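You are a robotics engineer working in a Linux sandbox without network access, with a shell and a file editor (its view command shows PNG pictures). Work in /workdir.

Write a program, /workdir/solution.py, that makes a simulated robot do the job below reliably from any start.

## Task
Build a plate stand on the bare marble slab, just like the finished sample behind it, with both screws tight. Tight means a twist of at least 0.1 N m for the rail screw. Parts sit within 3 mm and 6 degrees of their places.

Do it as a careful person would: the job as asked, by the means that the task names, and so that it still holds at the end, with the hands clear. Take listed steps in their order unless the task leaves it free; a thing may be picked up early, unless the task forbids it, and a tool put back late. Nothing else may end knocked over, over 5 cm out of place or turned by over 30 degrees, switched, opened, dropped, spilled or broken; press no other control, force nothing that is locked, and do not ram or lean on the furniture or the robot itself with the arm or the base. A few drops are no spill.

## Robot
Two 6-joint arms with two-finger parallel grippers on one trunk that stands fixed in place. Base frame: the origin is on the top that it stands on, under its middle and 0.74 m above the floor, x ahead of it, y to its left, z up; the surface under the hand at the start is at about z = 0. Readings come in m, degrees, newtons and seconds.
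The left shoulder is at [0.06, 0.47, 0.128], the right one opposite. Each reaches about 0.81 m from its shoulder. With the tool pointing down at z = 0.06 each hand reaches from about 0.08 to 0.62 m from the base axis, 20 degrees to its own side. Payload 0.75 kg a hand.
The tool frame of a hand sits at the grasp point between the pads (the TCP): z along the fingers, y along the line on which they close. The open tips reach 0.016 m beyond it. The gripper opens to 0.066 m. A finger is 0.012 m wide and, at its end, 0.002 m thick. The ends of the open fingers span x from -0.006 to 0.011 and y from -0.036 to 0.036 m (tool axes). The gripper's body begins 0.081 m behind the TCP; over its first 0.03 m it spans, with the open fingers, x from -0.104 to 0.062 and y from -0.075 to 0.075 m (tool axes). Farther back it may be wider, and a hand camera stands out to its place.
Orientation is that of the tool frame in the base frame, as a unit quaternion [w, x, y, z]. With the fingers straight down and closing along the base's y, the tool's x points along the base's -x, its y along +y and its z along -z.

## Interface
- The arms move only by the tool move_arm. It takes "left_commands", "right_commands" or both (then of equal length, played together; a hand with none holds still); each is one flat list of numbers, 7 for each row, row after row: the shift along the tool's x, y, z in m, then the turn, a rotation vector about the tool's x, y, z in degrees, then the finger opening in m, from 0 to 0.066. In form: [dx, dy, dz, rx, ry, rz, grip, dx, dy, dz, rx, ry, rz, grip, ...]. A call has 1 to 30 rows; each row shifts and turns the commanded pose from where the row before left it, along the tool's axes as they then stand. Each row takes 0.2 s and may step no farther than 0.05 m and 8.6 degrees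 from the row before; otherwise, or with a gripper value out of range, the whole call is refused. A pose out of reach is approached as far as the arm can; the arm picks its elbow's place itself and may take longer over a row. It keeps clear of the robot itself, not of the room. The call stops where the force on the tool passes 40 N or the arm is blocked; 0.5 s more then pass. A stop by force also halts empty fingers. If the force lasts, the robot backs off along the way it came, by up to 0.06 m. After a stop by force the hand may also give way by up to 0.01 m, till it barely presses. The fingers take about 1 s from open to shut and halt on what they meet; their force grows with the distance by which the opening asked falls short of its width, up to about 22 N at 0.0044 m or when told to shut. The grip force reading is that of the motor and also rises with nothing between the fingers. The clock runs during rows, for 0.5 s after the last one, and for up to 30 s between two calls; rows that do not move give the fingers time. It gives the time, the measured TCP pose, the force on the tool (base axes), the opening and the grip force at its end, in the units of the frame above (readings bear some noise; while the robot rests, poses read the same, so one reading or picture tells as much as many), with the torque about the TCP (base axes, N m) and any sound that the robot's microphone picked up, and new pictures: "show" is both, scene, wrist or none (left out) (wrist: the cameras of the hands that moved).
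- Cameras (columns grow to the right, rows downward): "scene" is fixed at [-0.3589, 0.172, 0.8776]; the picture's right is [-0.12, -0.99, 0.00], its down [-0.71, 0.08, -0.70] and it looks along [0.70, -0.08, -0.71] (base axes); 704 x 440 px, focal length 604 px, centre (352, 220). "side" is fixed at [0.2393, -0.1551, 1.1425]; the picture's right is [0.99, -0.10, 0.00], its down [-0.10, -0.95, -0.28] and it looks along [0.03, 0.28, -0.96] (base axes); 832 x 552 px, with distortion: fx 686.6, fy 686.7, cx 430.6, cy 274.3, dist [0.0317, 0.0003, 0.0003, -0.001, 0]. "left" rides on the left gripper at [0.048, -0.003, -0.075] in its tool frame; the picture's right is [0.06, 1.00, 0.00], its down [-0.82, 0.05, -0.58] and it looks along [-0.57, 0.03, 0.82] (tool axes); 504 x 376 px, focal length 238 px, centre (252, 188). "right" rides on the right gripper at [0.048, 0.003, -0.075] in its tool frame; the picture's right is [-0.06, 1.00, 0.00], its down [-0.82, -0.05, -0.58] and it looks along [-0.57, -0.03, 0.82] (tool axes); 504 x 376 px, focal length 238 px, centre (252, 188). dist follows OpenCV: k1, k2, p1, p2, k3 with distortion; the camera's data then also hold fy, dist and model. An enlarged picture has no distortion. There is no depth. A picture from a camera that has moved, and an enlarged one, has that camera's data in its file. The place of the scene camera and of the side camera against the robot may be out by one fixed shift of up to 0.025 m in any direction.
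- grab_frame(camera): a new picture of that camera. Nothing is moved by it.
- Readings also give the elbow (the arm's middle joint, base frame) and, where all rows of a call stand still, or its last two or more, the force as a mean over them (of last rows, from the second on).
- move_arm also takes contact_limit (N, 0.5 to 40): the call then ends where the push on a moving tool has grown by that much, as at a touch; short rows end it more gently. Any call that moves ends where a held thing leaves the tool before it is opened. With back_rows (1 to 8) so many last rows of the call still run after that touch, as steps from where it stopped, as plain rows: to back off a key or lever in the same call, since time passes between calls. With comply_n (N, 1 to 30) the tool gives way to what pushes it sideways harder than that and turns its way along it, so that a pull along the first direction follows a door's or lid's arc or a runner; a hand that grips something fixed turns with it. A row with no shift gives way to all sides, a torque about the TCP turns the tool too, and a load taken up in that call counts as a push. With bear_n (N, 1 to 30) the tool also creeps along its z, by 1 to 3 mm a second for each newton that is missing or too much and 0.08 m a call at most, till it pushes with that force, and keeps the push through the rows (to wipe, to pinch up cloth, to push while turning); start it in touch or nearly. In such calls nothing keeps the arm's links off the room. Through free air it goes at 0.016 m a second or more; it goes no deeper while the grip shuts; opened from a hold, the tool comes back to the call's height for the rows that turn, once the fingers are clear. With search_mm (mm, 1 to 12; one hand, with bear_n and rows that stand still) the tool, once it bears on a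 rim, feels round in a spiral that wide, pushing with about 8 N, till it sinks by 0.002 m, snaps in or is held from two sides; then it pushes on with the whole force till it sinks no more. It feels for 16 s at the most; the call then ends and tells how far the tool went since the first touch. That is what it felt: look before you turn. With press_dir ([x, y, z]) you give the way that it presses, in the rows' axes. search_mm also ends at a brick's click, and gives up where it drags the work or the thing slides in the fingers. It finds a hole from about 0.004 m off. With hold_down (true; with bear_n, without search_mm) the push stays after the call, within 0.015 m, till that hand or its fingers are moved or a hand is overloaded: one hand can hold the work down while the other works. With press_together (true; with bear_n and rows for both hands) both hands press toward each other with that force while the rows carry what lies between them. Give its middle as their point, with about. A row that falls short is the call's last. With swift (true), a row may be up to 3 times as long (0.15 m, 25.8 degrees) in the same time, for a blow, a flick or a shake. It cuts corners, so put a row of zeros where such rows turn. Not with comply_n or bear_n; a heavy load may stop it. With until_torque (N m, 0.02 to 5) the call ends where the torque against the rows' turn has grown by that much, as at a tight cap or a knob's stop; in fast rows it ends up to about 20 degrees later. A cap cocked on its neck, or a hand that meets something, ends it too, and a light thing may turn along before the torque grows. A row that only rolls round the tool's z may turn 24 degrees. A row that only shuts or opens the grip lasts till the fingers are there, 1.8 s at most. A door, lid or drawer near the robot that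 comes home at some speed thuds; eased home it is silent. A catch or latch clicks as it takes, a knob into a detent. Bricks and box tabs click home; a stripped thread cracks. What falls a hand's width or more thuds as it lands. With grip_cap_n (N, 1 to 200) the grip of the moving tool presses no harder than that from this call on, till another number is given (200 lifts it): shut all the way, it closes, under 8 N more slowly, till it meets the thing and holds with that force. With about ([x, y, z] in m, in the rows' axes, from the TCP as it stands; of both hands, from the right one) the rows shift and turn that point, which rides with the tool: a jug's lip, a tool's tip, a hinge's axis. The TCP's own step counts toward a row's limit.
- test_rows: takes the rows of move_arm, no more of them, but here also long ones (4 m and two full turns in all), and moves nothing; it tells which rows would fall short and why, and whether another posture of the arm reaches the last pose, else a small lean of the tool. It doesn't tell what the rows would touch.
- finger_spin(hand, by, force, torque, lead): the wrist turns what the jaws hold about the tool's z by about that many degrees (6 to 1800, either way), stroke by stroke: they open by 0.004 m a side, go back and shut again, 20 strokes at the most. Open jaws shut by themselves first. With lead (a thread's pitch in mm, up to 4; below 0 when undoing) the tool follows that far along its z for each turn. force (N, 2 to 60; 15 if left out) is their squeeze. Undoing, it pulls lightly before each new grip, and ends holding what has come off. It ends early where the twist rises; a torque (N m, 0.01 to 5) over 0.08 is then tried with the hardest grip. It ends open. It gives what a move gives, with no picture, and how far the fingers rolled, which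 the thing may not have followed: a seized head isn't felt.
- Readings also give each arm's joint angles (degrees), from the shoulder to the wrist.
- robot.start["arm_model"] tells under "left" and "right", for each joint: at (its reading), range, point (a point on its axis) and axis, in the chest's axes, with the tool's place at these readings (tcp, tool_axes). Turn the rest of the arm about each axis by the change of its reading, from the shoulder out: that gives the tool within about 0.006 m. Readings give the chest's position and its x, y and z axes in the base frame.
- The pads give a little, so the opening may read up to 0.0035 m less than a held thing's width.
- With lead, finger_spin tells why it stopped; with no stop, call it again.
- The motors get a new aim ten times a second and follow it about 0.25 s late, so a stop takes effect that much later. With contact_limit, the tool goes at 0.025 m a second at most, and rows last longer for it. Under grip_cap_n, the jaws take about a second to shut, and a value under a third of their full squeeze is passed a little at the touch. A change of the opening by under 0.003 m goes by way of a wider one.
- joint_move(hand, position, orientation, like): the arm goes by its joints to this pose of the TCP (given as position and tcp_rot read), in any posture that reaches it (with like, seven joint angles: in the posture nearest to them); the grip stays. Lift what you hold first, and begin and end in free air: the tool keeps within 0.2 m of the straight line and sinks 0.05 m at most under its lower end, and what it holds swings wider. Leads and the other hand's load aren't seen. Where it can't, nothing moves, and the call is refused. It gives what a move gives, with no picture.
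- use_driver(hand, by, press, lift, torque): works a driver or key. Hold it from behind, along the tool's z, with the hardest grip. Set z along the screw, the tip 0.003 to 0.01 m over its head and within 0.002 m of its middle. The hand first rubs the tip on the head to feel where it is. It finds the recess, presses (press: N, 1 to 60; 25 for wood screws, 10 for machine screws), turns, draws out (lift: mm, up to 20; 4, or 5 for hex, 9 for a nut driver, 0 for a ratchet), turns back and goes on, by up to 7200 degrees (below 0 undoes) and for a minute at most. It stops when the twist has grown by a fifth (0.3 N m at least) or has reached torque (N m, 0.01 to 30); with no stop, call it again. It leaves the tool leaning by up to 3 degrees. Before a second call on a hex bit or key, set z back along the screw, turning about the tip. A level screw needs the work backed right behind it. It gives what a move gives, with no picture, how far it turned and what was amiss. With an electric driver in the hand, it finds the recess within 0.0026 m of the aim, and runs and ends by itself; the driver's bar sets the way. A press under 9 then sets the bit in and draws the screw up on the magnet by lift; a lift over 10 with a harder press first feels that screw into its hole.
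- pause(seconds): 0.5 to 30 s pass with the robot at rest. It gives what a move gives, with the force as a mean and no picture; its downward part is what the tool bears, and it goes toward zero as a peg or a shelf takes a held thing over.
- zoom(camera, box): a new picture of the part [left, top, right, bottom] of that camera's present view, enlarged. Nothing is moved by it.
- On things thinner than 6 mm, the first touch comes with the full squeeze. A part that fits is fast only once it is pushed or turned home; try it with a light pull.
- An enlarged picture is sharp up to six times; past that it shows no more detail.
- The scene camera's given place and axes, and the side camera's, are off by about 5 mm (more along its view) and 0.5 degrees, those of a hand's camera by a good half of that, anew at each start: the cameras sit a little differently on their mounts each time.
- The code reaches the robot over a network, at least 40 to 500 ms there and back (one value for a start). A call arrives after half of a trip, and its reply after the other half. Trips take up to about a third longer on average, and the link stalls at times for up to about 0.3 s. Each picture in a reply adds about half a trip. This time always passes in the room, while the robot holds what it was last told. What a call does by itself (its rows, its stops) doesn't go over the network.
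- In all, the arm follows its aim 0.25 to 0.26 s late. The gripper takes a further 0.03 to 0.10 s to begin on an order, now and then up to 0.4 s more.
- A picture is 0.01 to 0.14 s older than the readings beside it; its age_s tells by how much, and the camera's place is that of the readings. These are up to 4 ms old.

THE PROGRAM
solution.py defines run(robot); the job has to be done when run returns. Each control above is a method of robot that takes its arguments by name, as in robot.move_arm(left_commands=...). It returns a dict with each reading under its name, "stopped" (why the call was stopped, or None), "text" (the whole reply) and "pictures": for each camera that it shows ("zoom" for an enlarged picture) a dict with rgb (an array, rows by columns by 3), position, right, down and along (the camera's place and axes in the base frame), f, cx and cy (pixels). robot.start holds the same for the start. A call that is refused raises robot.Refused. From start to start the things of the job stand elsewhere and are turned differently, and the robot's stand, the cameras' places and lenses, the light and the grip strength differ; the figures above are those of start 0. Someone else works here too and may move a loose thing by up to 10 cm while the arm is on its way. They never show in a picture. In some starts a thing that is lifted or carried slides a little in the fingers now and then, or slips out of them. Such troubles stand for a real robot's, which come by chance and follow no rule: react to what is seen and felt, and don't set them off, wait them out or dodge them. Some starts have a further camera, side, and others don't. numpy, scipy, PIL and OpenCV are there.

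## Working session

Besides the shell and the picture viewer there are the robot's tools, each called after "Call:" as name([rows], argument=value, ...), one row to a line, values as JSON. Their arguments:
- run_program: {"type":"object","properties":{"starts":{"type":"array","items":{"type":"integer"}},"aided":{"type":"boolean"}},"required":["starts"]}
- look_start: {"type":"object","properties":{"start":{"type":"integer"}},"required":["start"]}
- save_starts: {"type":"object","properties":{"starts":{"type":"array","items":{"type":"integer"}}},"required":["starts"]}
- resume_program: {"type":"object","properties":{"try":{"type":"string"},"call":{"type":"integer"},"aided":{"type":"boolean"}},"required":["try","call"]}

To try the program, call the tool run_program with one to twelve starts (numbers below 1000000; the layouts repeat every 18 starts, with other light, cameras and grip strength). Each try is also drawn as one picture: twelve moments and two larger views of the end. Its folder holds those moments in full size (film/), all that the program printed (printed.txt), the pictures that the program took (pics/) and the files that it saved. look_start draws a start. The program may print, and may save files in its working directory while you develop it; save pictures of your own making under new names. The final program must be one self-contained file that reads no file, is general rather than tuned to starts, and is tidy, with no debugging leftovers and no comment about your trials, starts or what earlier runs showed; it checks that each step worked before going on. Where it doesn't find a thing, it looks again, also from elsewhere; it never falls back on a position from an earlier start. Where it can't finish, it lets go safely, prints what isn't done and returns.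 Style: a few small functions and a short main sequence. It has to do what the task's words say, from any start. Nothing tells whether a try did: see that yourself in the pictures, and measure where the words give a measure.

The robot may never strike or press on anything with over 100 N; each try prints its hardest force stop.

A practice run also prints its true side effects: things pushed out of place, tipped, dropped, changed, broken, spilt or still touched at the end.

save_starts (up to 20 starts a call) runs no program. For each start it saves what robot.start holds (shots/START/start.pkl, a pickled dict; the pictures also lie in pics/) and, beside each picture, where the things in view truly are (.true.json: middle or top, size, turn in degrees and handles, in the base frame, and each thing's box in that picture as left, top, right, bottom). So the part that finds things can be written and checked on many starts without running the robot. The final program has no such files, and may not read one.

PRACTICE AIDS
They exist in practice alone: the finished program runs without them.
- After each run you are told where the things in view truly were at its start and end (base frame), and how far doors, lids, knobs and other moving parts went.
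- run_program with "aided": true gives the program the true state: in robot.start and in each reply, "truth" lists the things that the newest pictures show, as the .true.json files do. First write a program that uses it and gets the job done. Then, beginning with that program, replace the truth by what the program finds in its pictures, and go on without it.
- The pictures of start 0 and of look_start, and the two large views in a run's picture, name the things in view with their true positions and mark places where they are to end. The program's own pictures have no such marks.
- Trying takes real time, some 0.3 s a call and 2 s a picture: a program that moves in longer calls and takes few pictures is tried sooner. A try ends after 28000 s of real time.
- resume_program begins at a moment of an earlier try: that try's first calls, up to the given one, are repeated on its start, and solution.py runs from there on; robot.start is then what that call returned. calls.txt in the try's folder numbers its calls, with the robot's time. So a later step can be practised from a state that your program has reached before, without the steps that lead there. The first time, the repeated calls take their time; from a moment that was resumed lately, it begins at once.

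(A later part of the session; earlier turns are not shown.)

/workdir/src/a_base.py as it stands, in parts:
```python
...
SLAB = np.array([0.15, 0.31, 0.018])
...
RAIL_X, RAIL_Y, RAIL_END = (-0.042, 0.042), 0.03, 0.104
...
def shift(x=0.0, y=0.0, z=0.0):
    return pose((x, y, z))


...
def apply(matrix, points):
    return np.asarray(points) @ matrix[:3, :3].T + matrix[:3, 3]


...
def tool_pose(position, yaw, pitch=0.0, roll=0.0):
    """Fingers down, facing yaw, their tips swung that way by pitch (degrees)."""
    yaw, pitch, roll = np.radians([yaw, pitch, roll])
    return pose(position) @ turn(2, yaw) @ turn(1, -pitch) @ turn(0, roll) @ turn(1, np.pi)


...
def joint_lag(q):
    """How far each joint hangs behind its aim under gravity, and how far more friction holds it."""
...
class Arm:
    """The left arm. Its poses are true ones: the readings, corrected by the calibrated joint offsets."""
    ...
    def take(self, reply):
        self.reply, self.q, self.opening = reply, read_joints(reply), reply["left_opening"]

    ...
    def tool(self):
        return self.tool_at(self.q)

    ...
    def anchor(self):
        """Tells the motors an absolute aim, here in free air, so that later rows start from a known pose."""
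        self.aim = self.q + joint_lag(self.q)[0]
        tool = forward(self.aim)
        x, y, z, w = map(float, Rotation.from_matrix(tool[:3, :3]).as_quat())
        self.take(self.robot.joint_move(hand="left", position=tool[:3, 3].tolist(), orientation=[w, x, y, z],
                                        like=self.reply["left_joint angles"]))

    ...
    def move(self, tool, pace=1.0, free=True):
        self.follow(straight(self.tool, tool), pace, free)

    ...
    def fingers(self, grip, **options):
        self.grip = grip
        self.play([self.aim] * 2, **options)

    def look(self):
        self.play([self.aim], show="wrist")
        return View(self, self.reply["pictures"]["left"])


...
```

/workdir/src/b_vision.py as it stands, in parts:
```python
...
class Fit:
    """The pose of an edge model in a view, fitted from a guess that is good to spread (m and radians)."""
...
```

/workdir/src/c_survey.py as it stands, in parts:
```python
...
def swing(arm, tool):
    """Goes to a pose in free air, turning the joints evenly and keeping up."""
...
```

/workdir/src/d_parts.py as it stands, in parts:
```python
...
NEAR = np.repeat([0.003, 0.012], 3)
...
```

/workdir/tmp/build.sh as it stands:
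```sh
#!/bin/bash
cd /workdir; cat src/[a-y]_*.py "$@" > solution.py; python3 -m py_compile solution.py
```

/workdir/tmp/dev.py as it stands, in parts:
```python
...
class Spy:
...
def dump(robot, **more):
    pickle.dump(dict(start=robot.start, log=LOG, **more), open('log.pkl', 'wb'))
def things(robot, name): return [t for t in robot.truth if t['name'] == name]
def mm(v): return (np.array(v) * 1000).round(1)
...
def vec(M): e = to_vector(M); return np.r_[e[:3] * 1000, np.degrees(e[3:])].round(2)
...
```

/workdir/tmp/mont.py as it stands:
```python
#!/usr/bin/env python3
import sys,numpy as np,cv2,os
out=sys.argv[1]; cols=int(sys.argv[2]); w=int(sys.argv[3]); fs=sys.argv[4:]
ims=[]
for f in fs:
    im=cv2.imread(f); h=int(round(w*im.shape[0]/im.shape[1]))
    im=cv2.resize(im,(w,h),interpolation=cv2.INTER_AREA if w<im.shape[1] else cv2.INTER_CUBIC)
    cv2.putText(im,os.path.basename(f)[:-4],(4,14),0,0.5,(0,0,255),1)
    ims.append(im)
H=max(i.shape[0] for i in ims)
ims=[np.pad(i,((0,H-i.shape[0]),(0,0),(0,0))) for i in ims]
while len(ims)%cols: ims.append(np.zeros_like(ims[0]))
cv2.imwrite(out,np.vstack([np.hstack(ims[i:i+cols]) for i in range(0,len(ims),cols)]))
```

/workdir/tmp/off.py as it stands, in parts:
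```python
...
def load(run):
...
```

```bash
cd /workdir && python3 - <<'E'
exec(open('tmp/off.py').read())
d,arm,views=load('014_start0')
for v in views[9:]:
    print(v.i, [(t['name'][:6],t['centre'],t['yaw'],t.get('tilt')) for t in v.truth if t['name'] in('beech rail','rail screw')])
for i,(n,k,r) in enumerate(d['log']):
    if n=='finger_spin' or i in (112,114): print(i+1,n,r['left_joint angles'], r['text'][-300:] if n=='finger_spin' else '')
E
python3 tmp/mont.py tmp/a.png 3 504 runs/014_start0/pics/{078_left,081_left,088_left,089_zoom,111_left,124_left,130_left,131_zoom,139_left}.png
```

```text
22 [('beech ', [0.41, 0.314, 0.01], 90.0, 0), ('beech ', [0.556, 0.374, 0.01], -83.0, 0), ('rail s', [0.243, 0.225, 0.022], 104.0, 0), ('rail s', [0.289, 0.236, 0.022], 104.0, 0)]
29 [('beech ', [0.389, 0.03, 0.064], 90.0, 0), ('beech ', [0.556, 0.374, 0.01], -83.0, 0), ('rail s', [0.243, 0.225, 0.022], 104.0, 0), ('rail s', [0.289, 0.236, 0.022], 104.0, 0)]
34 [('beech ', [0.393, 0.03, 0.035], 90.0, 4), ('beech ', [0.556, 0.374, 0.01], -83.0, 0), ('rail s', [0.243, 0.225, 0.022], 104.0, 0), ('rail s', [0.289, 0.236, 0.022], 104.0, 0)]
38 [('beech ', [0.393, 0.03, 0.028], 90.0, 0), ('beech ', [0.556, 0.374, 0.01], -83.0, 0), ('rail s', [0.243, 0.225, 0.022], 104.0, 0), ('rail s', [0.289, 0.236, 0.022], 104.0, 0)]
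42 [('beech ', [0.393, 0.03, 0.028], 90.0, 0), ('beech ', [0.556, 0.374, 0.01], -83.0, 0), ('rail s', [0.243, 0.225, 0.022], 104.0, 0), ('rail s', [0.289, 0.236, 0.022], 104.0, 0)]
49 [('beech ', [0.393, 0.03, 0.028], 90.0, 0), ('beech ', [0.31, 0.028, 0.066], -90.0, 0), ('rail s', [0.243, 0.225, 0.022], 104.0, 0), ('rail s', [0.289, 0.236, 0.022], 104.0, 0)]
54 [('beech ', [0.393, 0.03, 0.028], 90.0, 0), ('beech ', [0.308, 0.03, 0.028], -90.0, 0), ('rail s', [0.243, 0.225, 0.022], 104.0, 0), ('rail s', [0.289, 0.236, 0.022], 104.0, 0)]
58 [('beech ', [0.393, 0.03, 0.028], 90.0, 0), ('beech ', [0.308, 0.03, 0.028], -90.0, 0), ('rail s', [0.243, 0.225, 0.022], 104.0, 0), ('rail s', [0.289, 0.236, 0.022], 104.0, 0)]
62 [('beech ', [0.393, 0.03, 0.028], 90.0, 0), ('beech ', [0.308, 0.03, 0.028], -90.0, 0), ('rail s', [0.243, 0.225, 0.022], 104.0, 0), ('rail s', [0.289, 0.236, 0.022], 104.0, 0)]
65 [('beech ', [0.393, 0.03, 0.028], 90.0, 0), ('beech ', [0.308, 0.03, 0.028], -90.0, 0), ('rail s', [0.243, 0.225, 0.022], 104.0, 0), ('rail s', [0.289, 0.236, 0.022], 104.0, 0)]
70 [('beech ', [0.393, 0.03, 0.028], 90.0, 0), ('beech ', [0.308, 0.03, 0.028], -90.0, 0), ('rail s', [0.328, 0.136, 0.076], -90.0, 1), ('rail s', [0.289, 0.237, 0.022], 104.0, 0)]
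90 [('beech ', [0.393, 0.03, 0.028], 90.0, 0), ('beech ', [0.308, 0.03, 0.028], -90.0, 0), ('rail s', [0.309, 0.146, 0.041], -90.0, 53), ('rail s', [0.289, 0.237, 0.022], 104.0, 0)]
92 [('beech ', [0.393, 0.03, 0.028], 90.0, 0), ('beech ', [0.31, 0.03, 0.028], -91.0, 0), ('rail s', [0.316, 0.175, 0.016], 120.0, 180), ('rail s', [0.289, 0.237, 0.022], 104.0, 0)]
97 [('beech ', [0.393, 0.03, 0.028], 90.0, 0), ('beech ', [0.31, 0.03, 0.028], -91.0, 0), ('rail s', [0.316, 0.175, 0.016], 120.0, 180), ('rail s', [0.289, 0.237, 0.022], 104.0, 0)]
100 [('beech ', [0.393, 0.03, 0.028], 90.0, 0), ('beech ', [0.31, 0.03, 0.028], -91.0, 0), ('rail s', [0.316, 0.175, 0.016], 120.0, 180), ('rail s', [0.289, 0.237, 0.022], 104.0, 0)]
105 [('beech ', [0.393, 0.03, 0.028], 90.0, 0), ('beech ', [0.31, 0.03, 0.028], -91.0, 0), ('rail s', [0.316, 0.175, 0.016], 120.0, 180), ('rail s', [0.372, 0.136, 0.078], -90.0, 1)]
113 [('beech ', [0.392, 0.031, 0.028], 90.0, 0), ('beech ', [0.31, 0.03, 0.028], -91.0, 0), ('rail s', [0.316, 0.175, 0.016], 120.0, 180), ('rail s', [0.391, 0.134, 0.032], -89.0, 0)]
115 [('beech ', [0.392, 0.031, 0.028], 90.0, 0), ('beech ', [0.31, 0.03, 0.028], -91.0, 0), ('rail s', [0.316, 0.175, 0.016], 120.0, 180), ('rail s', [0.391, 0.134, 0.031], 61.0, 0)]
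91 finger_spin [54.7, 18.0, 0.0, 100.2, -2.1, 60.2, -37.5]  0.0659
right_gripper_force: 0.0
right_joint angles: [0.1, -3.8, 0.0, 99.3, -0.3, 85.4, 0.1]
right_elbow: [0.099, -0.47, 0.4311]
chest position: [0.0001, 0.0001, 0.1279]
chest axes: [[1.0, 0.0, 0.0], [0.0, 1.0, 0.0], [0.0, 0.0, 1.0]]
fingers rolled: 110.0
strokes: 2
stopped: the grip shut on nothing
113 move_arm [46.9, 27.8, 0.0, 83.5, -2.9, 67.8, -47.5] 
114 finger_spin [46.7, 27.6, 0.0, 83.7, -2.7, 67.6, -172.0] ht_gripper_force: 0.0
right_joint angles: [0.1, -3.8, 0.0, 99.3, -0.3, 85.4, 0.1]
right_elbow: [0.099, -0.47, 0.4311]
chest position: [0.0001, 0.0001, 0.1279]
chest axes: [[1.0, 0.0, 0.0], [0.0, 1.0, 0.0], [0.0, 0.0, 1.0]]
fingers rolled: 215.0
strokes: 7
stopped: the arm has no room for the strokes
115 move_arm [47.1, 24.7, 0.0, 79.0, -2.8, 76.6, -172.0] 
```

View /workdir/tmp/a.png

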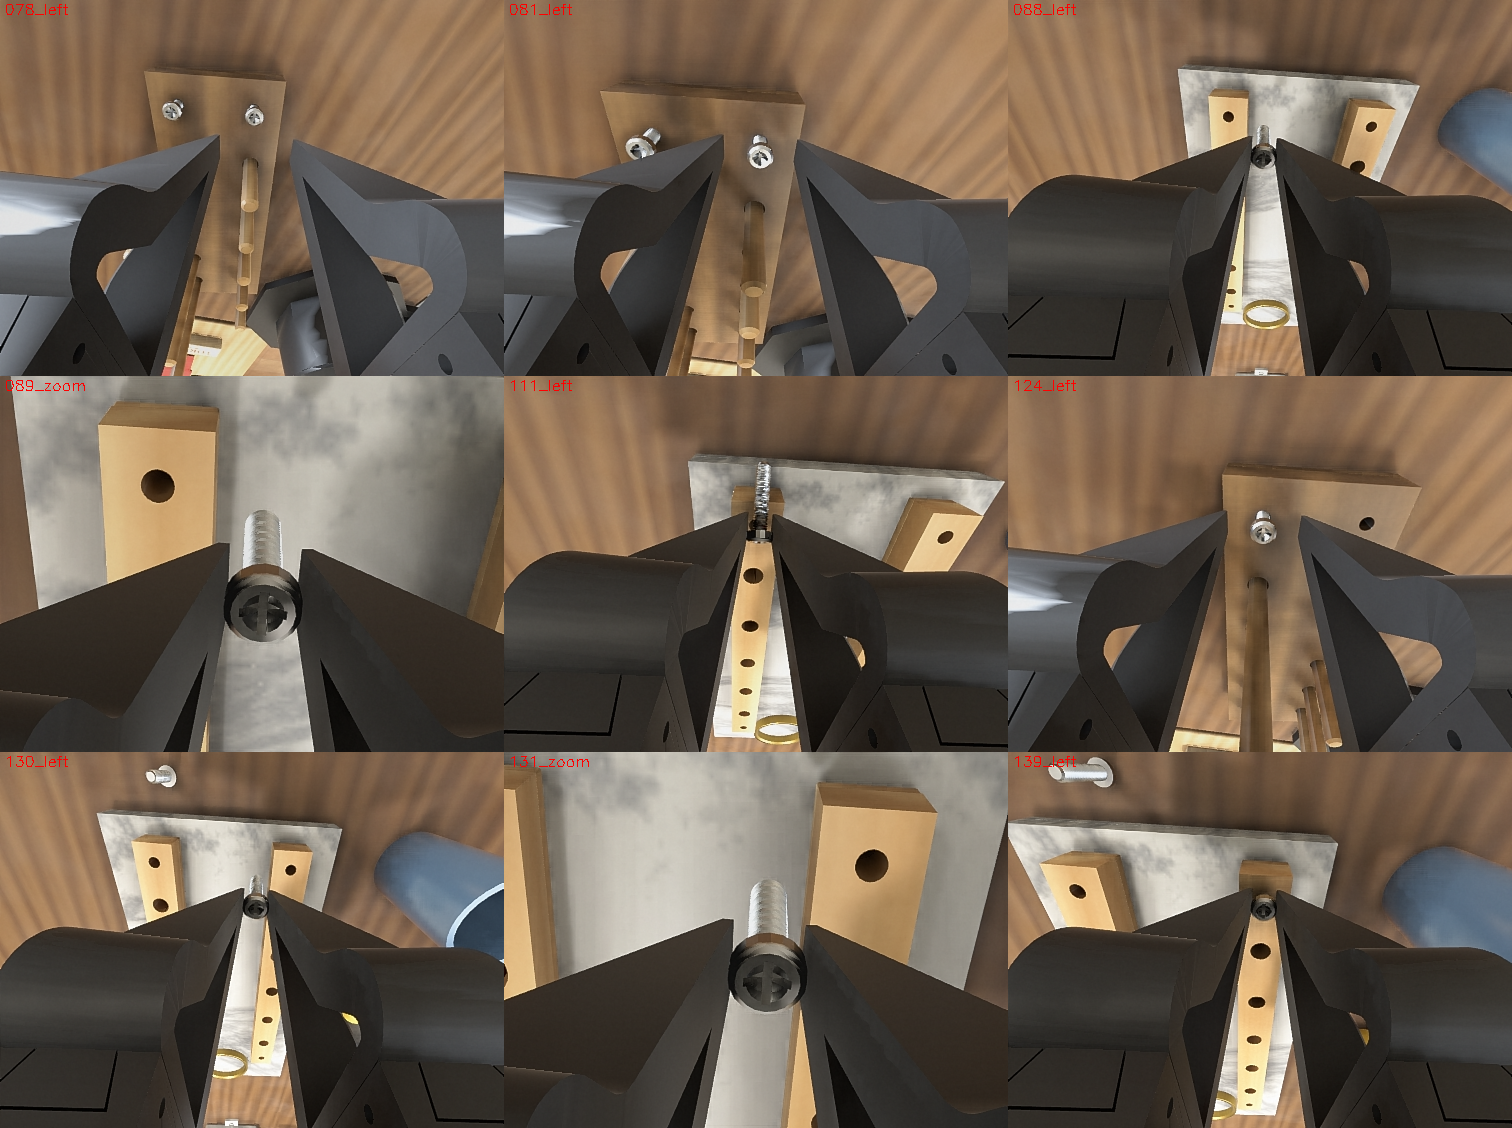

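```bash
cd /workdir && cat > tmp/state.py <<'E'
#!/usr/bin/env python3
"""state.py RUN -> tmp/st.py with the calibration of that run"""
import sys,pickle,numpy as np
d=pickle.load(open(f'/workdir/runs/{sys.argv[1]}/log.pkl','rb'))
open('/workdir/tmp/st.py','w').write('ST = '+repr({k:np.array(d[k]).tolist() for k in ('offsets','mount','stand','slab')})+'''
def resumed(robot, grip):
    arm = Arm.__new__(Arm); arm.robot = robot; arm.trim = np.zeros((2, 6)); arm.grip = grip
    arm.offsets, arm.mount, arm.stand = (np.array(ST[k]) for k in ('offsets', 'mount', 'stand'))
    arm.take(robot.start); arm.aim = arm.q + joint_lag(arm.q)[0]
    return arm, np.array(ST['slab'])
''')
E
python3 tmp/state.py 014_start0
cat > tmp/e3.py <<'E'
def run(robot):
    robot = Spy(robot)
    arm, slab = resumed(robot, 0)
    place = slab @ shift(RAIL_X[1], RAIL_Y + RAIL_END, 0.038)
    def tell(tag):
        r = arm.reply
        print(tag, 'q5 %.1f' % np.degrees(arm.q[5]), 'tcp', mm(apply(inv(place), arm.tool[:3, 3])), 'F', r['left_ft_force'], 'T', r['left_wrist_torque'], 'op %.1f' % (arm.opening * 1000), r['left_gripper_force'], r['stopped'] or '', r.get('sound', ''), r['clock'])
    def roll(by, grip, **k):
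        n = int(abs(by) / 23.9) + 1
        arm.take(robot.move_arm(left_commands=[0, 0, 0, 0, 0, 0, grip] + [0, 0, 0, 0, 0, by / n, grip] * n, **k))
    tell('start')
    for k in range(10):
        roll(np.degrees(arm.q[5]) - 150, 0.02); tell('back')
        dz = apply(inv(place), arm.tool[:3, 3])[2] - 0.016 - max(0.0, 0.005 - 0.00083 * k)
        arm.take(robot.move_arm(left_commands=[0, 0, float(np.clip(dz, -0.001, 0.0012)), 0, 0, 0, 0.02, 0, 0, 0, 0, 0, 0, 0])); tell('shut')
        roll(300, 0, until_torque=0.15, show='wrist'); tell('turn'); print([ (t['centre'], t['yaw']) for t in things(robot, 'rail screw')][-1:])
    arm.take(robot.move_arm(left_commands=[0, 0, 0, 0, 0, 0, 0.02] + [0, 0, -0.02, 0, 0, 0, 0.02] * 3, show='wrist'))
    dump(robot, **ST)
E
tmp/build.sh tmp/dev.py tmp/st.py tmp/e3.py
```

```text
(no output)
```

Call:
resume_program(try="014_start0", call=113, aided=true)

```text
start 0: the program ran to its end; ended at 290 s after 31 calls; force stops 0; side effects: none; picture: runs/015_start0/film.png
truly, at the start (base frame, m): beech rail middle [0.41, 0.314, 0.01], turned 90.0 degrees; short peg middle [0.198, 0.403, 0.039], turned 104.0 degrees; short peg middle [0.207, 0.368, 0.039], turned 104.0 degrees; short peg middle [0.216, 0.333, 0.039], turned 104.0 degrees; short peg middle [0.224, 0.298, 0.039], turned 104.0 degrees; short peg middle [0.233, 0.264, 0.039], turned 104.0 degrees; beech rail middle [0.556, 0.374, 0.01], turned -83.0 degrees; long peg middle [0.245, 0.415, 0.059], turned 104.0 degrees; long peg middle [0.254, 0.38, 0.059], turned 104.0 degrees; long peg middle [0.262, 0.345, 0.059], turned 104.0 degrees; long peg middle [0.271, 0.31, 0.059], turned 104.0 degrees; long peg middle [0.28, 0.275, 0.059],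 turned 104.0 degrees; cutlery beaker middle [0.487, 0.129, 0.043], turned -62.0 degrees; rail screw middle [0.243, 0.225, 0.022], turned 104.0 degrees; rail screw middle [0.289, 0.236, 0.022], turned 104.0 degrees; filter bowl middle [0.36, -0.428, 0.08], turned -90.0 degrees
truly, at the end (base frame, m): beech rail middle [0.395, 0.028, 0.028], turned 89.0 degrees; short peg middle [0.198, 0.404, 0.039], turned 104.0 degrees; short peg middle [0.207, 0.369, 0.039], turned 104.0 degrees; short peg middle [0.215, 0.334, 0.039], turned 104.0 degrees; short peg middle [0.224, 0.299, 0.039], turned 104.0 degrees; short peg middle [0.232, 0.265, 0.039], turned 104.0 degrees; beech rail middle [0.313, 0.029, 0.028], turned -92.0 degrees; long peg middle [0.245, 0.416, 0.059], turned 104.0 degrees; long peg middle [0.253, 0.381, 0.059], turned 104.0 degrees; long peg middle [0.262, 0.346, 0.059], turned 104.0 degrees; long peg middle [0.27, 0.311, 0.059], turned 104.0 degrees; long peg middle [0.279, 0.276, 0.059], turned 104.0 degrees; cutlery beaker middle [0.487, 0.129, 0.043], turned -62.0 degrees; rail screw middle [0.316, 0.175, 0.016], turned 120.0 degrees; rail screw middle [0.397, 0.132, 0.026], turned -98.0 degrees; filter bowl middle [0.36, -0.428, 0.08], turned -90.0 degrees
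.9   225.8
turn q5 -149.8 tcp [-0.7  0.1 16.5] F [-2.8, 3.6, -0.4] T [-0.18, -0.11, 0.01] op 9.7 21.9   229.2
[([0.391, 0.134, 0.029], 96.0)]
back q5 148.8 tcp [-1.4 -0.1 16.6] F [-1.9, 1.5, 0.0] T [-0.13, -0.03, 0.0] op 19.7 0.0   232.9
shut q5 148.9 tcp [-0.8  0.5 16.8] F [0.6, -1.0, -1.3] T [0.03, -0.07, -0.02] op 9.7 21.6   234.2
turn q5 -150.2 tcp [-1.1  0.4 16.3] F [-2.8, 2.2, 0.3] T [-0.22, -0.2, 0.03] op 9.7 22.1   237.6
[([0.391, 0.134, 0.029], 157.0)]
back q5 149.2 tcp [-1.   0.7 16.5] F [0.2, -1.1, -0.4] T [0.04, 0.05, -0.04] op 19.7 0.0   241.4
shut q5 149.5 tcp [-1.1  0.8 16.7] F [-1.4, 1.5, -0.3] T [-0.18, -0.19, -0.02] op 9.9 21.8   242.6
turn q5 -150.3 tcp [-2.9  0.8 16.4] F [-1.6, 0.2, -0.9] T [-0.08, -0.01, 0.05] op 9.7 22.4   246.2
[([0.389, 0.135, 0.028], -143.0)]
back q5 149.2 tcp [-1.9 -0.6 17.4] F [1.5, -2.6, -0.3] T [0.08, 0.1, 0.02] op 19.7 0.1   249.9
shut q5 149.5 tcp [-2.  -0.6 17.4] F [1.4, -1.5, 0.8] T [0.11, 0.02, 0.01] op 9.7 22.2   251.1
turn q5 -149.7 tcp [-1.5  0.6 16.7] F [1.3, -0.7, 0.2] T [0.13, 0.1, 0.0] op 9.7 22.0   254.6
[([0.389, 0.135, 0.027], -82.0)]
back q5 148.9 tcp [-1.9 -0.2 16.8] F [3.3, -2.9, -0.8] T [0.05, -0.02, -0.04] op 19.7 0.0   258.4
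shut q5 149.1 tcp [-2.4 -0.4 16.8] F [-1.0, 1.4, -0.5] T [-0.03, -0.03, 0.0] op 9.7 22.2   259.7
turn q5 -150.3 tcp [-1.2  0.7 16.3] F [-1.3, 0.3, -0.5] T [0.11, 0.06, 0.04] op 9.7 21.8   263.1
[([0.389, 0.135, 0.026], -23.0)]
back q5 149.4 tcp [-1.5  0.2 16.6] F [-1.0, 0.8, -1.3] T [0.04, 0.02, 0.0] op 19.5 0.0   266.9
shut q5 149.7 tcp [-2.3 -0.2 16.6] F [-1.4, 1.1, -0.2] T [-0.01, -0.11, -0.05] op 9.7 22.3   268.1
turn q5 -149.7 tcp [-2.6  0.9 16.9] F [1.2, -2.8, 4.8] T [0.23, 0.2, 0.11] op 9.7 22.4   273.2
[([0.389, 0.135, 0.026], -99.0)]
back q5 148.7 tcp [-1.5 -0.2 17.7] F [1.2, -1.6, 0.6] T [0.14, 0.2, 0.02] op 19.5 0.1   277.1
shut q5 148.9 tcp [-2.  -0.9 17.2] F [2.9, -2.3, 2.2] T [0.17, 0.18, 0.03] op 9.2 21.8   278.4
turn q5 36.8 tcp [-7.8 -3.1 17.1] F [0.8, 0.4, 0.6] T [0.0, 0.0, -0.01] op 0.0 17.6 stopped in row 7 (left hand): the held thing left the tool; the commanded pose is now the measured one  280.9
[([0.391, 0.134, 0.026], -97.0)]
back q5 149.3 tcp [-9.  -8.8 17.4] F [4.9, -6.2, -1.8] T [-0.17, 0.02, -0.08] op 20.8 1.5   283.4
shut q5 149.9 tcp [-7.9 -5.2 16.1] F [3.1, -5.2, 0.8] T [-0.19, -0.07, 0.03] op 0.0 17.4   284.6
turn q5 -149.6 tcp [-9.3 -1.1 16.6] F [-2.1, 2.7, -0.2] T [0.18, 0.09, 0.03] op 0.0 17.1   288.4
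[([0.397, 0.132, 0.026], -98.0)]
```

```bash
cd /workdir && head -14 runs/015_start0/printed.txt; ls runs/015_start0/pics; python3 tmp/mont.py tmp/a.png 3 504 $(ls runs/015_start0/pics/*left.png | tail -9)
```

```text
start q5 -47.5 tcp [-0.9 -1.1 20.4] F [0.6, -0.5, 5.4] T [0.03, 0.09, 0.0] op 9.9 22.0   204.5
back q5 149.7 tcp [-0.5 -0.7 18.2] F [-2.3, 1.1, 0.4] T [-0.04, 0.01, 0.01] op 19.9 0.0   207.4
shut q5 150.2 tcp [-0.3 -0.6 18.1] F [-4.2, 5.5, 0.8] T [-0.18, -0.2, 0.0] op 9.7 21.6   208.7
turn q5 -149.8 tcp [ 0.   0.1 17.5] F [2.0, -0.9, 0.3] T [0.24, 0.06, 0.04] op 9.7 22.1   212.2
[([0.391, 0.134, 0.031], -29.0)]
back q5 149.3 tcp [-0.4 -0.  17.5] F [-2.1, 3.2, 0.5] T [-0.1, -0.06, 0.01] op 19.7 0.0   215.9
shut q5 149.5 tcp [-0.4 -0.2 17.2] F [2.6, -2.4, 3.0] T [0.2, 0.18, -0.02] op 9.9 22.1   217.1
turn q5 -149.8 tcp [-0.3  0.2 16.7] F [1.9, -0.8, -0.7] T [0.22, 0.06, 0.01] op 9.9 21.9   220.6
[([0.391, 0.134, 0.03], 34.0)]
back q5 149.1 tcp [-1.1 -0.5 17.2] F [1.1, -1.7, 0.9] T [0.09, 0.02, 0.02] op 19.7 0.0   224.3
shut q5 149.5 tcp [-0.9  0.1 17.1] F [0.5, -0.1, -0.8] T [-0.2, -0.03, -0.02] op 9.7 21.9   225.8
turn q5 -149.8 tcp [-0.7  0.1 16.5] F [-2.8, 3.6, -0.4] T [-0.18, -0.11, 0.01] op 9.7 21.9   229.2
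[([0.391, 0.134, 0.029], 96.0)]
back q5 148.8 tcp [-1.4 -0.1 16.6] F [-1.9, 1.5, 0.0] T [-0.13, -0.03, 0.0] op 19.7 0.0   232.9
140_left.json
140_left.png
144_left.json
144_left.png
147_left.json
147_left.png
151_left.json
151_left.png
155_left.json
155_left.png
158_left.json
158_left.png
162_left.json
162_left.png
166_left.json
166_left.png
169_left.json
169_left.png
173_left.json
173_left.png
176_left.json
176_left.png
177_left.json
177_left.png
```

View /workdir/tmp/a.png

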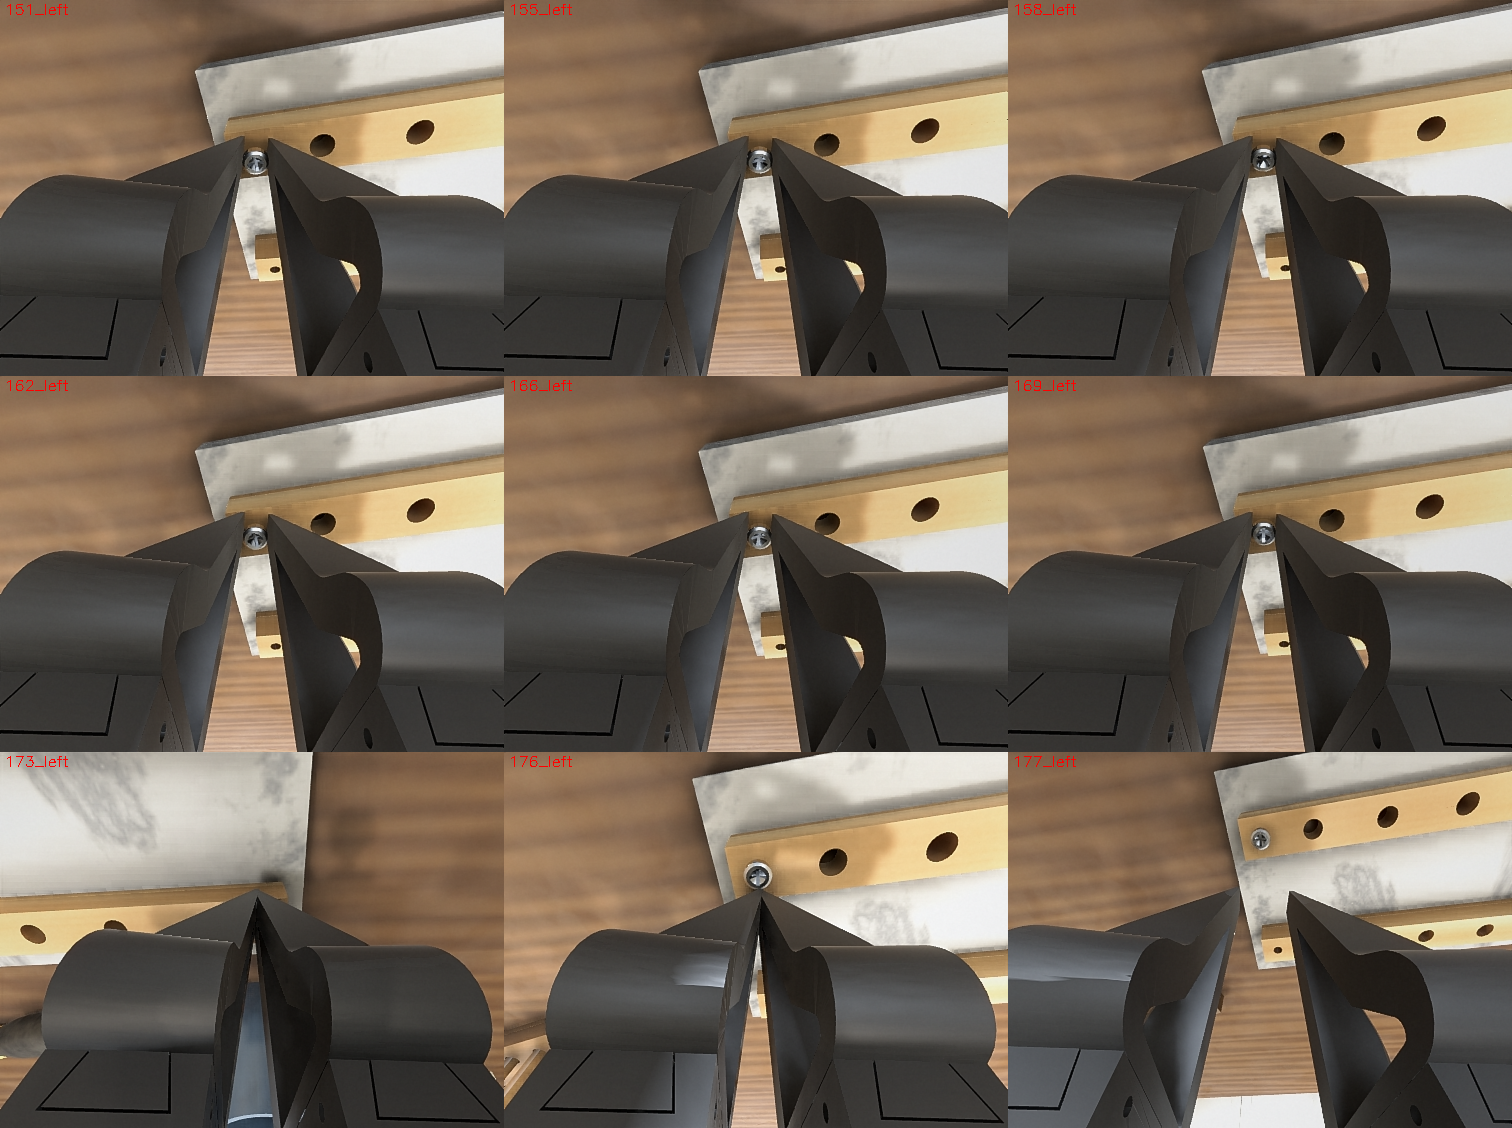

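```bash
cd /workdir && tail -14 runs/015_start0/calls.txt; cat > tmp/e3.py <<'E'
def run(robot):
    robot = Spy(robot)
    arm, slab = resumed(robot, 0)
    place = slab @ shift(RAIL_X[1], RAIL_Y + RAIL_END, 0.038)
    def tell(tag, n=3):
        r = arm.reply
        T = [robot.pause(seconds=0.5)['left_wrist_torque'][2] for _ in range(n)]
        print(tag, 'q5 %.2f' % np.degrees(arm.q[5]), 'tcp', mm(apply(inv(place), arm.tool[:3, 3])), 'Tz', r['left_wrist_torque'][2], T, 'op %.1f' % (arm.opening * 1000), r['left_gripper_force'], r['stopped'] or '', r.get('sound', ''))
    def roll(by, grip, **k):
        n = int(abs(by) / 23.9) + 1
        arm.take(robot.move_arm(left_commands=[0, 0, 0, 0, 0, by / n, grip] * n, **k))
    tell('start')
    for k in range(14):
        roll(20 if k < 2 else 8, 0); tell('turn')
    robot.move_arm(left_commands=[0, 0, 0, 0, 0, 0, 0.0], show='wrist'); print(things(robot, 'rail screw')[-1])
    r = robot.finger_spin(hand='left', by=90, lead=1.0, torque=0.12); arm.take(r); print(r['text'].split('chest axes')[-1][50:], r['clock']); tell('spun')
    robot.move_arm(left_commands=[0, 0, 0, 0, 0, 0, 0.02], show='wrist'); print(things(robot, 'rail screw')[-1])
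    dump(robot, **ST)
E
tmp/build.sh tmp/dev.py tmp/st.py tmp/e3.py
```

```text
131 254.6 s move_arm
132 258.4 s move_arm
133 259.7 s move_arm
134 263.1 s move_arm
135 266.9 s move_arm
136 268.1 s move_arm
137 273.2 s move_arm
138 277.1 s move_arm
139 278.4 s move_arm
140 280.9 s move_arm
141 283.4 s move_arm
142 284.6 s move_arm
143 288.4 s move_arm
144 290.2 s move_arm
```

Call:
resume_program(try="015_start0", call=136, aided=true)

```text
start 0: the program ran to its end; ended at 353 s after 65 calls; force stops 0; side effects: dr rail0 is still touched; picture: runs/016_start0/film.png
truly, at the start (base frame, m): beech rail middle [0.41, 0.314, 0.01], turned 90.0 degrees; short peg middle [0.198, 0.403, 0.039], turned 104.0 degrees; short peg middle [0.207, 0.368, 0.039], turned 104.0 degrees; short peg middle [0.216, 0.333, 0.039], turned 104.0 degrees; short peg middle [0.224, 0.298, 0.039], turned 104.0 degrees; short peg middle [0.233, 0.264, 0.039], turned 104.0 degrees; beech rail middle [0.556, 0.374, 0.01], turned -83.0 degrees; long peg middle [0.245, 0.415, 0.059], turned 104.0 degrees; long peg middle [0.254, 0.38, 0.059], turned 104.0 degrees; long peg middle [0.262, 0.345, 0.059], turned 104.0 degrees; long peg middle [0.271, 0.31, 0.059], turned 104.0 degrees; long peg middle [0.28, 0.275, 0.059], turned 104.0 degrees; cutlery beaker middle [0.487, 0.129, 0.043], turned -62.0 degrees; rail screw middle [0.243, 0.225, 0.022], turned 104.0 degrees; rail screw middle [0.289, 0.236, 0.022], turned 104.0 degrees; filter bowl middle [0.36, -0.428, 0.08], turned -90.0 degrees
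truly, at the end (base frame, m): beech rail middle [0.393, 0.028, 0.028], turned 90.0 degrees; short peg middle [0.198, 0.404, 0.039], turned 104.0 degrees; short peg middle [0.207, 0.369, 0.039], turned 104.0 degrees; short peg middle [0.215, 0.334, 0.039], turned 104.0 degrees; short peg middle [0.224, 0.299, 0.039], turned 104.0 degrees; short peg middle [0.232, 0.265, 0.039], turned 104.0 degrees; beech rail middle [0.312, 0.029, 0.028], turned -92.0 degrees; long peg middle [0.245, 0.416, 0.059], turned 104.0 degrees; long peg middle [0.253, 0.381, 0.059], turned 104.0 degrees; long peg middle [0.262, 0.346, 0.059], turned 104.0 degrees; long peg middle [0.27, 0.311, 0.059], turned 104.0 degrees; long peg middle [0.279, 0.276, 0.059], turned 104.0 degrees; cutlery beaker middle [0.487, 0.129, 0.043], turned -62.0 degrees; rail screw middle [0.316, 0.175, 0.016], turned 120.0 degrees; rail screw middle [0.394, 0.132, 0.026], turned -96.0 degrees; filter bowl middle [0.36, -0.428, 0.08], turned -90.0 degrees
start q5 149.72 tcp [-2.4 -0.4 16.7] Tz -0.01 [-0.02, 0.0, 0.0] op 9.7 21.4  
turn q5 129.93 tcp [-2.7 -0.5 16.6] Tz 0.01 [0.05, 0.07, 0.07] op 9.7 21.8  
turn q5 109.92 tcp [-3.  -0.3 16.8] Tz 0.01 [0.02, 0.02, 0.03] op 9.5 21.7  
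turn q5 101.89 tcp [-3.2 -0.4 16.9] Tz 0.02 [-0.01, -0.01, -0.01] op 9.5 21.9  
turn q5 94.20 tcp [-3.2 -0.3 17. ] Tz 0.05 [0.03, 0.06, 0.02] op 9.5 22.2  
turn q5 85.81 tcp [-3.4 -0.1 16.9] Tz 0.01 [0.01, 0.0, -0.02] op 9.5 21.7  
turn q5 77.91 tcp [-3.3  0.2 17. ] Tz 0.03 [-0.05, 0.0, 0.03] op 9.2 22.0  
turn q5 69.91 tcp [-3.3  0.4 17. ] Tz 0.03 [0.02, 0.02, 0.02] op 9.2 22.0  
turn q5 62.21 tcp [-3.6  0.4 17. ] Tz 0.09 [0.09, 0.04, 0.06] op 9.2 22.0  
turn q5 54.23 tcp [-3.1  0.6 17.1] Tz 0.14 [0.1, 0.07, 0.07] op 9.2 22.1  
turn q5 46.14 tcp [-3.5  0.7 17.1] Tz 0.07 [0.11, 0.06, 0.07] op 9.2 22.1  
turn q5 38.01 tcp [-4.1  0.7 17.2] Tz 0.06 [0.03, -0.02, 0.04] op 9.5 22.2  
turn q5 29.92 tcp [-4.5  1.1 17.2] Tz 0.04 [0.02, 0.0, 0.03] op 9.0 22.1  
turn q5 21.99 tcp [-4.7  1.2 17.2] Tz 0.05 [0.06, 0.04, 0.03] op 8.8 22.0  
turn q5 14.31 tcp [-4.8  1.7 17.2] Tz 0.1 [0.11, 0.06, 0.07] op 8.4 22.1  
{'name': 'rail screw', 'centre': [0.39, 0.135, 0.026], 'size': [0.011, 0.011, 0.032], 'yaw': -96.0, 'tilt': 0, 'foot_top_z': [0.01, 0.042]}
0]]
fingers rolled: 38.0
strokes: 1
stopped: the grip shut on nothing 348.7
spun q5 -3.70 tcp [-2.8  4.2 16.6] Tz -0.02 [0.01, 0.0, -0.01] op 0.0 17.0 the grip shut on nothing 
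{'name': 'rail screw', 'centre': [0.394, 0.132, 0.026], 'size': [0.011, 0.011, 0.032], 'yaw': -96.0, 'tilt': 0, 'foot_top_z': [0.01, 0.042]}
```

```bash
cd /workdir && cat > tmp/e3.py <<'E'
def run(robot):
    robot = Spy(robot)
    arm, slab = resumed(robot, 0.024)
    arm.take(robot.move_arm(left_commands=[0, 0, 0, 0, 0, 0, 0.024] + [0, 0, -0.02, 0, 0, 0, 0.024] * 2)); arm.anchor()
    rail = slab @ shift(RAIL_X[1], RAIL_Y, SLAB[2])
    def locate():
        nonlocal rail
        arm.grip = 0.05
        swing(arm, rail @ tool_pose((0, RAIL_END, 0.075), -90))
        f = Fit(arm.look(), rail_edges, rail, NEAR); print('rail', f.count, vec(inv(slab @ shift(RAIL_X[1], RAIL_Y, SLAB[2])) @ f.pose), things(robot, 'rail screw')[-1]['yaw']); rail = f.pose
        return rail @ shift(0, RAIL_END, 0.02)
    def tell(tag, n=0):
        r = arm.reply
        T = [robot.pause(seconds=0.5)['left_wrist_torque'][2] for _ in range(n)]
        print(tag, 'q5 %.1f' % np.degrees(arm.q[5]), 'screw in tool', mm(apply(inv(arm.tool), place[:3, 3])), 'Fz', r['left_ft_force'][2], 'Tz', r['left_wrist_torque'][2], T, 'op %.1f' % (arm.opening * 1000), r['left_gripper_force'], (r['stopped'] or '')[:60], r.get('sound', ''))
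    place = locate()
    arm.grip = 0.018
    for x in (-0.003, 0.0, 0.003, 0.006, 0.009, 0.012):
        goal = place @ tool_pose((0, 0, 0.0162), -90) @ shift(-x)
        arm.move(shift(z=0.015) @ goal); arm.move(shift(z=0.006) @ goal, 0.4); arm.move(goal, 0.3, free=False); tell('down %.3f' % x)
        arm.fingers(0); tell('   shut'); arm.fingers(0.018)
    arm.move(shift(z=0.015) @ goal)
    place = locate(); arm.grip = 0.018
    goal = place @ tool_pose((0, 0, 0.0162), -90) @ shift(-0.004)
    for limit in (0.08, 0.1, 0.12, 0.15, 0.2):
        arm.move(shift(z=0.015) @ goal); arm.anchor(); arm.move(shift(z=0.006) @ goal, 0.4); arm.move(goal, 0.3, free=False); arm.fingers(0); tell('shut')
        arm.take(robot.move_arm(left_commands=[0, 0, 0, 0, 0, 6, 0] * 6, until_torque=limit, about=[0.004, 0, 0])); tell('  turn %.2f' % limit, 3)
        arm.aim = arm.q + joint_lag(arm.q)[0]; arm.fingers(0.018)
    arm.move(shift(z=0.015) @ goal); locate()
    dump(robot, **ST)
E
tmp/build.sh tmp/dev.py tmp/st.py tmp/e3.py
```

```text
(no output)
```

Call:
resume_program(try="015_start0", call=136, aided=true)

```text
start 0: the program ran to its end; ended at 396 s after 90 calls; force stops 0; side effects: none; picture: runs/017_start0/film.png
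truly, at the start (base frame, m): beech rail middle [0.41, 0.314, 0.01], turned 90.0 degrees; short peg middle [0.198, 0.403, 0.039], turned 104.0 degrees; short peg middle [0.207, 0.368, 0.039], turned 104.0 degrees; short peg middle [0.216, 0.333, 0.039], turned 104.0 degrees; short peg middle [0.224, 0.298, 0.039], turned 104.0 degrees; short peg middle [0.233, 0.264, 0.039], turned 104.0 degrees; beech rail middle [0.556, 0.374, 0.01], turned -83.0 degrees; long peg middle [0.245, 0.415, 0.059], turned 104.0 degrees; long peg middle [0.254, 0.38, 0.059], turned 104.0 degrees; long peg middle [0.262, 0.345, 0.059], turned 104.0 degrees; long peg middle [0.271, 0.31, 0.059], turned 104.0 degrees; long peg middle [0.28, 0.275, 0.059], turned 104.0 degrees; cutlery beaker middle [0.487, 0.129, 0.043], turned -62.0 degrees; rail screw middle [0.243, 0.225, 0.022], turned 104.0 degrees; rail screw middle [0.289, 0.236, 0.022], turned 104.0 degrees; filter bowl middle [0.36, -0.428, 0.08], turned -90.0 degrees
truly, at the end (base frame, m): beech rail middle [0.391, 0.031, 0.028], turned 90.0 degrees; short peg middle [0.198, 0.404, 0.039], turned 104.0 degrees; short peg middle [0.207, 0.369, 0.039], turned 104.0 degrees; short peg middle [0.215, 0.334, 0.039], turned 104.0 degrees; short peg middle [0.224, 0.299, 0.039], turned 104.0 degrees; short peg middle [0.232, 0.265, 0.039], turned 104.0 degrees; beech rail middle [0.309, 0.03, 0.028], turned -91.0 degrees; long peg middle [0.245, 0.416, 0.059], turned 104.0 degrees; long peg middle [0.253, 0.381, 0.059], turned 104.0 degrees; long peg middle [0.262, 0.346, 0.059], turned 104.0 degrees; long peg middle [0.27, 0.311, 0.059], turned 104.0 degrees; long peg middle [0.279, 0.276, 0.059], turned 104.0 degrees; cutlery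 beaker middle [0.487, 0.129, 0.043], turned -62.0 degrees; rail screw middle [0.316, 0.175, 0.016], turned 120.0 degrees; rail screw middle [0.389, 0.135, 0.026], turned -126.0 degrees; filter bowl middle [0.36, -0.428, 0.08], turned -90.0 degrees
rail 198 [-1.39  0.57  0.36 -0.02 -0.02  0.59] -22.0
down -0.003 q5 -47.0 screw in tool [-2.6 -0.2 15.9] Fz 5.3 Tz -0.01 [] op 17.6 0.0  
   shut q5 -47.2 screw in tool [-2.4  0.1 15.8] Fz 7.2 Tz -0.02 [] op 9.7 21.8  
down 0.000 q5 -47.0 screw in tool [ 0.7 -0.6 16.2] Fz 2.8 Tz 0.03 [] op 17.6 0.0  
   shut q5 -47.0 screw in tool [ 0.8  0.1 15.7] Fz 7.0 Tz 0.04 [] op 9.7 22.0  
down 0.003 q5 -46.4 screw in tool [ 3.5 -0.2 15.8] Fz 3.5 Tz -0.05 [] op 17.6 0.2  
   shut q5 -46.4 screw in tool [ 3.8  0.2 15.7] Fz 7.6 Tz 0.04 [] op 9.7 22.4  
down 0.006 q5 -46.4 screw in tool [ 6.1 -0.  16. ] Fz 2.4 Tz 0.02 [] op 17.6 0.1  
   shut q5 -46.5 screw in tool [ 5.8  0.2 15.9] Fz 2.0 Tz -0.02 [] op 9.7 22.2  
down 0.009 q5 -46.4 screw in tool [ 9.9 -1.2 15.7] Fz 5.5 Tz 0.04 [] op 17.6 0.1  
   shut q5 -46.1 screw in tool [10.4  0.3 15.8] Fz 5.3 Tz 0.02 [] op 9.2 22.4  
down 0.012 q5 -45.6 screw in tool [12.3 -0.7 17.1] Fz 2.3 Tz 0.05 [] op 18.3 0.1  
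   shut q5 -45.7 screw in tool [13.9  0.  17. ] Fz 2.8 Tz -0.01 [] op 0.0 16.3  
rail 197 [-1.74  0.79  0.36  0.   -0.01  0.39] -17.0
shut q5 -46.6 screw in tool [ 4.4  0.6 15.8] Fz 3.5 Tz 0.03 [] op 9.7 22.1  
  turn 0.08 q5 -67.9 screw in tool [ 4.5  0.5 15.9] Fz 1.3 Tz -0.06 [0.0, -0.02, -0.03] op 9.7 22.0 stopped in row 5 (left hand): the torque grew by the amount  
shut q5 -46.6 screw in tool [ 5.1  0.5 16.1] Fz 4.6 Tz 0.04 [] op 9.7 22.3  
  turn 0.10 q5 -81.8 screw in tool [ 5.2  0.8 15.8] Fz 10.6 Tz 0.09 [0.13, 0.06, 0.05] op 9.7 22.4  
shut q5 -46.9 screw in tool [ 3.6  0.2 15.9] Fz 6.2 Tz 0.07 [] op 9.7 22.6  
  turn 0.12 q5 -81.4 screw in tool [ 4.   0.4 15.7] Fz 9.9 Tz 0.16 [0.11, 0.09, 0.05] op 9.5 21.8  
shut q5 -46.7 screw in tool [ 3.4  0.1 16.1] Fz 3.8 Tz 0.02 [] op 9.7 21.7  
  turn 0.15 q5 -81.7 screw in tool [ 4.   0.4 15.5] Fz 10.7 Tz 0.19 [0.11, 0.08, 0.09] op 9.7 21.9  
shut q5 -46.6 screw in tool [ 4.3  0.2 15.7] Fz 7.8 Tz 0.03 [] op 9.7 22.2  
  turn 0.20 q5 -82.3 screw in tool [ 4.3  0.2 15.7] Fz 1.8 Tz 0.06 [0.06, 0.05, 0.04] op 9.9 21.8  
rail 196 [-1.23  0.61  0.35 -0.04  0.08  0.24] -126.0
```

```bash
cd /workdir && tail -3 runs/017_start0/calls.txt; cat > tmp/e3.py <<'E'
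def run(robot):
    robot = Spy(robot)
    arm, slab = resumed(robot, 0.05)
    arm.anchor()
    rail = slab @ shift(RAIL_X[1], RAIL_Y, SLAB[2])
    def locate():
        nonlocal rail
        arm.grip = 0.05
        swing(arm, rail @ tool_pose((0, RAIL_END, 0.075), -90))
        f = Fit(arm.look(), rail_edges, rail, NEAR); print('rail', f.count, vec(inv(slab @ shift(RAIL_X[1], RAIL_Y, SLAB[2])) @ f.pose), things(robot, 'rail screw')[-1]['yaw']); rail = f.pose
        return rail @ shift(0, RAIL_END, 0.02)
    place = locate()
    out = []
    for limit in (0.03, 0.05, 0.07, 0.1):
        for k in range(2):
            r = robot.move_arm(left_commands=[0, 0, 0, 0, 0, 4, 0.018] * 6, until_torque=limit, about=[0.004, 0, 0]); out.append((limit, bool(r['stopped']), r['left_wrist_torque'][2]))
            r = robot.move_arm(left_commands=[0, 0, 0, 0, 0, -(-47 - r['left_joint angles'][6]) / 2, 0.018] * 2)
    print('air', out); arm.take(r); arm.anchor()
    arm.grip = 0.018
    goal = place @ tool_pose((0, 0, 0.0172), -90) @ shift(-0.004)
    for limit in (0.05, 0.07, 0.07, 0.1, 0.1, 0.12, 0.12, 0.15, 0.15, 0.2):
        arm.move(shift(z=0.01) @ goal); arm.move(goal, 0.3, free=False); arm.fingers(0); q = arm.q[5]
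        arm.take(robot.move_arm(left_commands=[0, 0, 0, 0, 0, 4, 0] * 6, until_torque=limit, about=[0.004, 0, 0])); r = arm.reply
        print(limit, 'rolled %.1f' % np.degrees(q - arm.q[5]), mm(apply(inv(arm.tool), place[:3, 3])), 'Fz', r['left_ft_force'][2], 'Tz', r['left_wrist_torque'][2], mm(arm.opening), (r['stopped'] or '')[:60])
        arm.aim = arm.q + joint_lag(arm.q)[0]; arm.fingers(0.018); arm.move(shift(z=0.008) @ arm.tool); arm.anchor()
    place = locate()
    goal = place @ tool_pose((0, 0, 0.0172), -60) @ shift(-0.002); arm.grip = 0.018
    for limit in (0.1, 0.2):
        arm.move(shift(z=0.01) @ goal); arm.move(goal, 0.3, free=False); arm.fingers(0)
        r = robot.finger_spin(hand='left', by=30, lead=1.0, torque=limit, force=60); arm.take(r); print(r['text'].split('chest axes')[-1][52:], r['left_wrist_torque'], r['left_opening'], r['left_joint angles'][6], r['clock'])
        arm.aim = arm.q + joint_lag(arm.q)[0]; arm.fingers(0.018); arm.move(shift(z=0.008) @ arm.tool); arm.anchor()
    locate()
    dump(robot, **ST)
E
tmp/build.sh tmp/dev.py tmp/st.py tmp/e3.py; python3 - <<'E'
import pickle,glob
for f in sorted(glob.glob('/workdir/runs/*/log.pkl')):
    d=pickle.load(open(f,'rb'))
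    L=d['log'] if isinstance(d,dict) and 'log' in d else []
    g=[(r['left_gripper_force'],r['left_opening']) for x in L for r in [x[-1]] if isinstance(r,dict) and 'left_gripper_force' in r]
    if g: print(f.split('/')[-2],max(g))
E
```

```text
224 393.8 s move_arm
225 395.0 s move_arm
226 395.9 s move_arm
006_start1 (0.2, 0.0661)
006_start10 (0.1, 0.066)
007_start0 (0.2, 0.0659)
007_start1 (0.2, 0.0661)
007_start12 (0.2, 0.0661)
007_start13 (0.1, 0.0659)
007_start15 (0.3, 0.066)
007_start16 (0.2, 0.0659)
007_start2 (0.1, 0.0661)
007_start9 (0.1, 0.066)
008_start0 (22.5, 0.0216)
010_start2 (0.3, 0.0661)
011_start2 (0.2, 0.0661)
012_start2 (0.2, 0.0661)
013_start2 (0.2, 0.0661)
014_start0 (22.7, 0.0216)
015_start0 (22.4, 0.0097)
016_start0 (22.7, 0.0092)
017_start0 (22.6, 0.0097)
```

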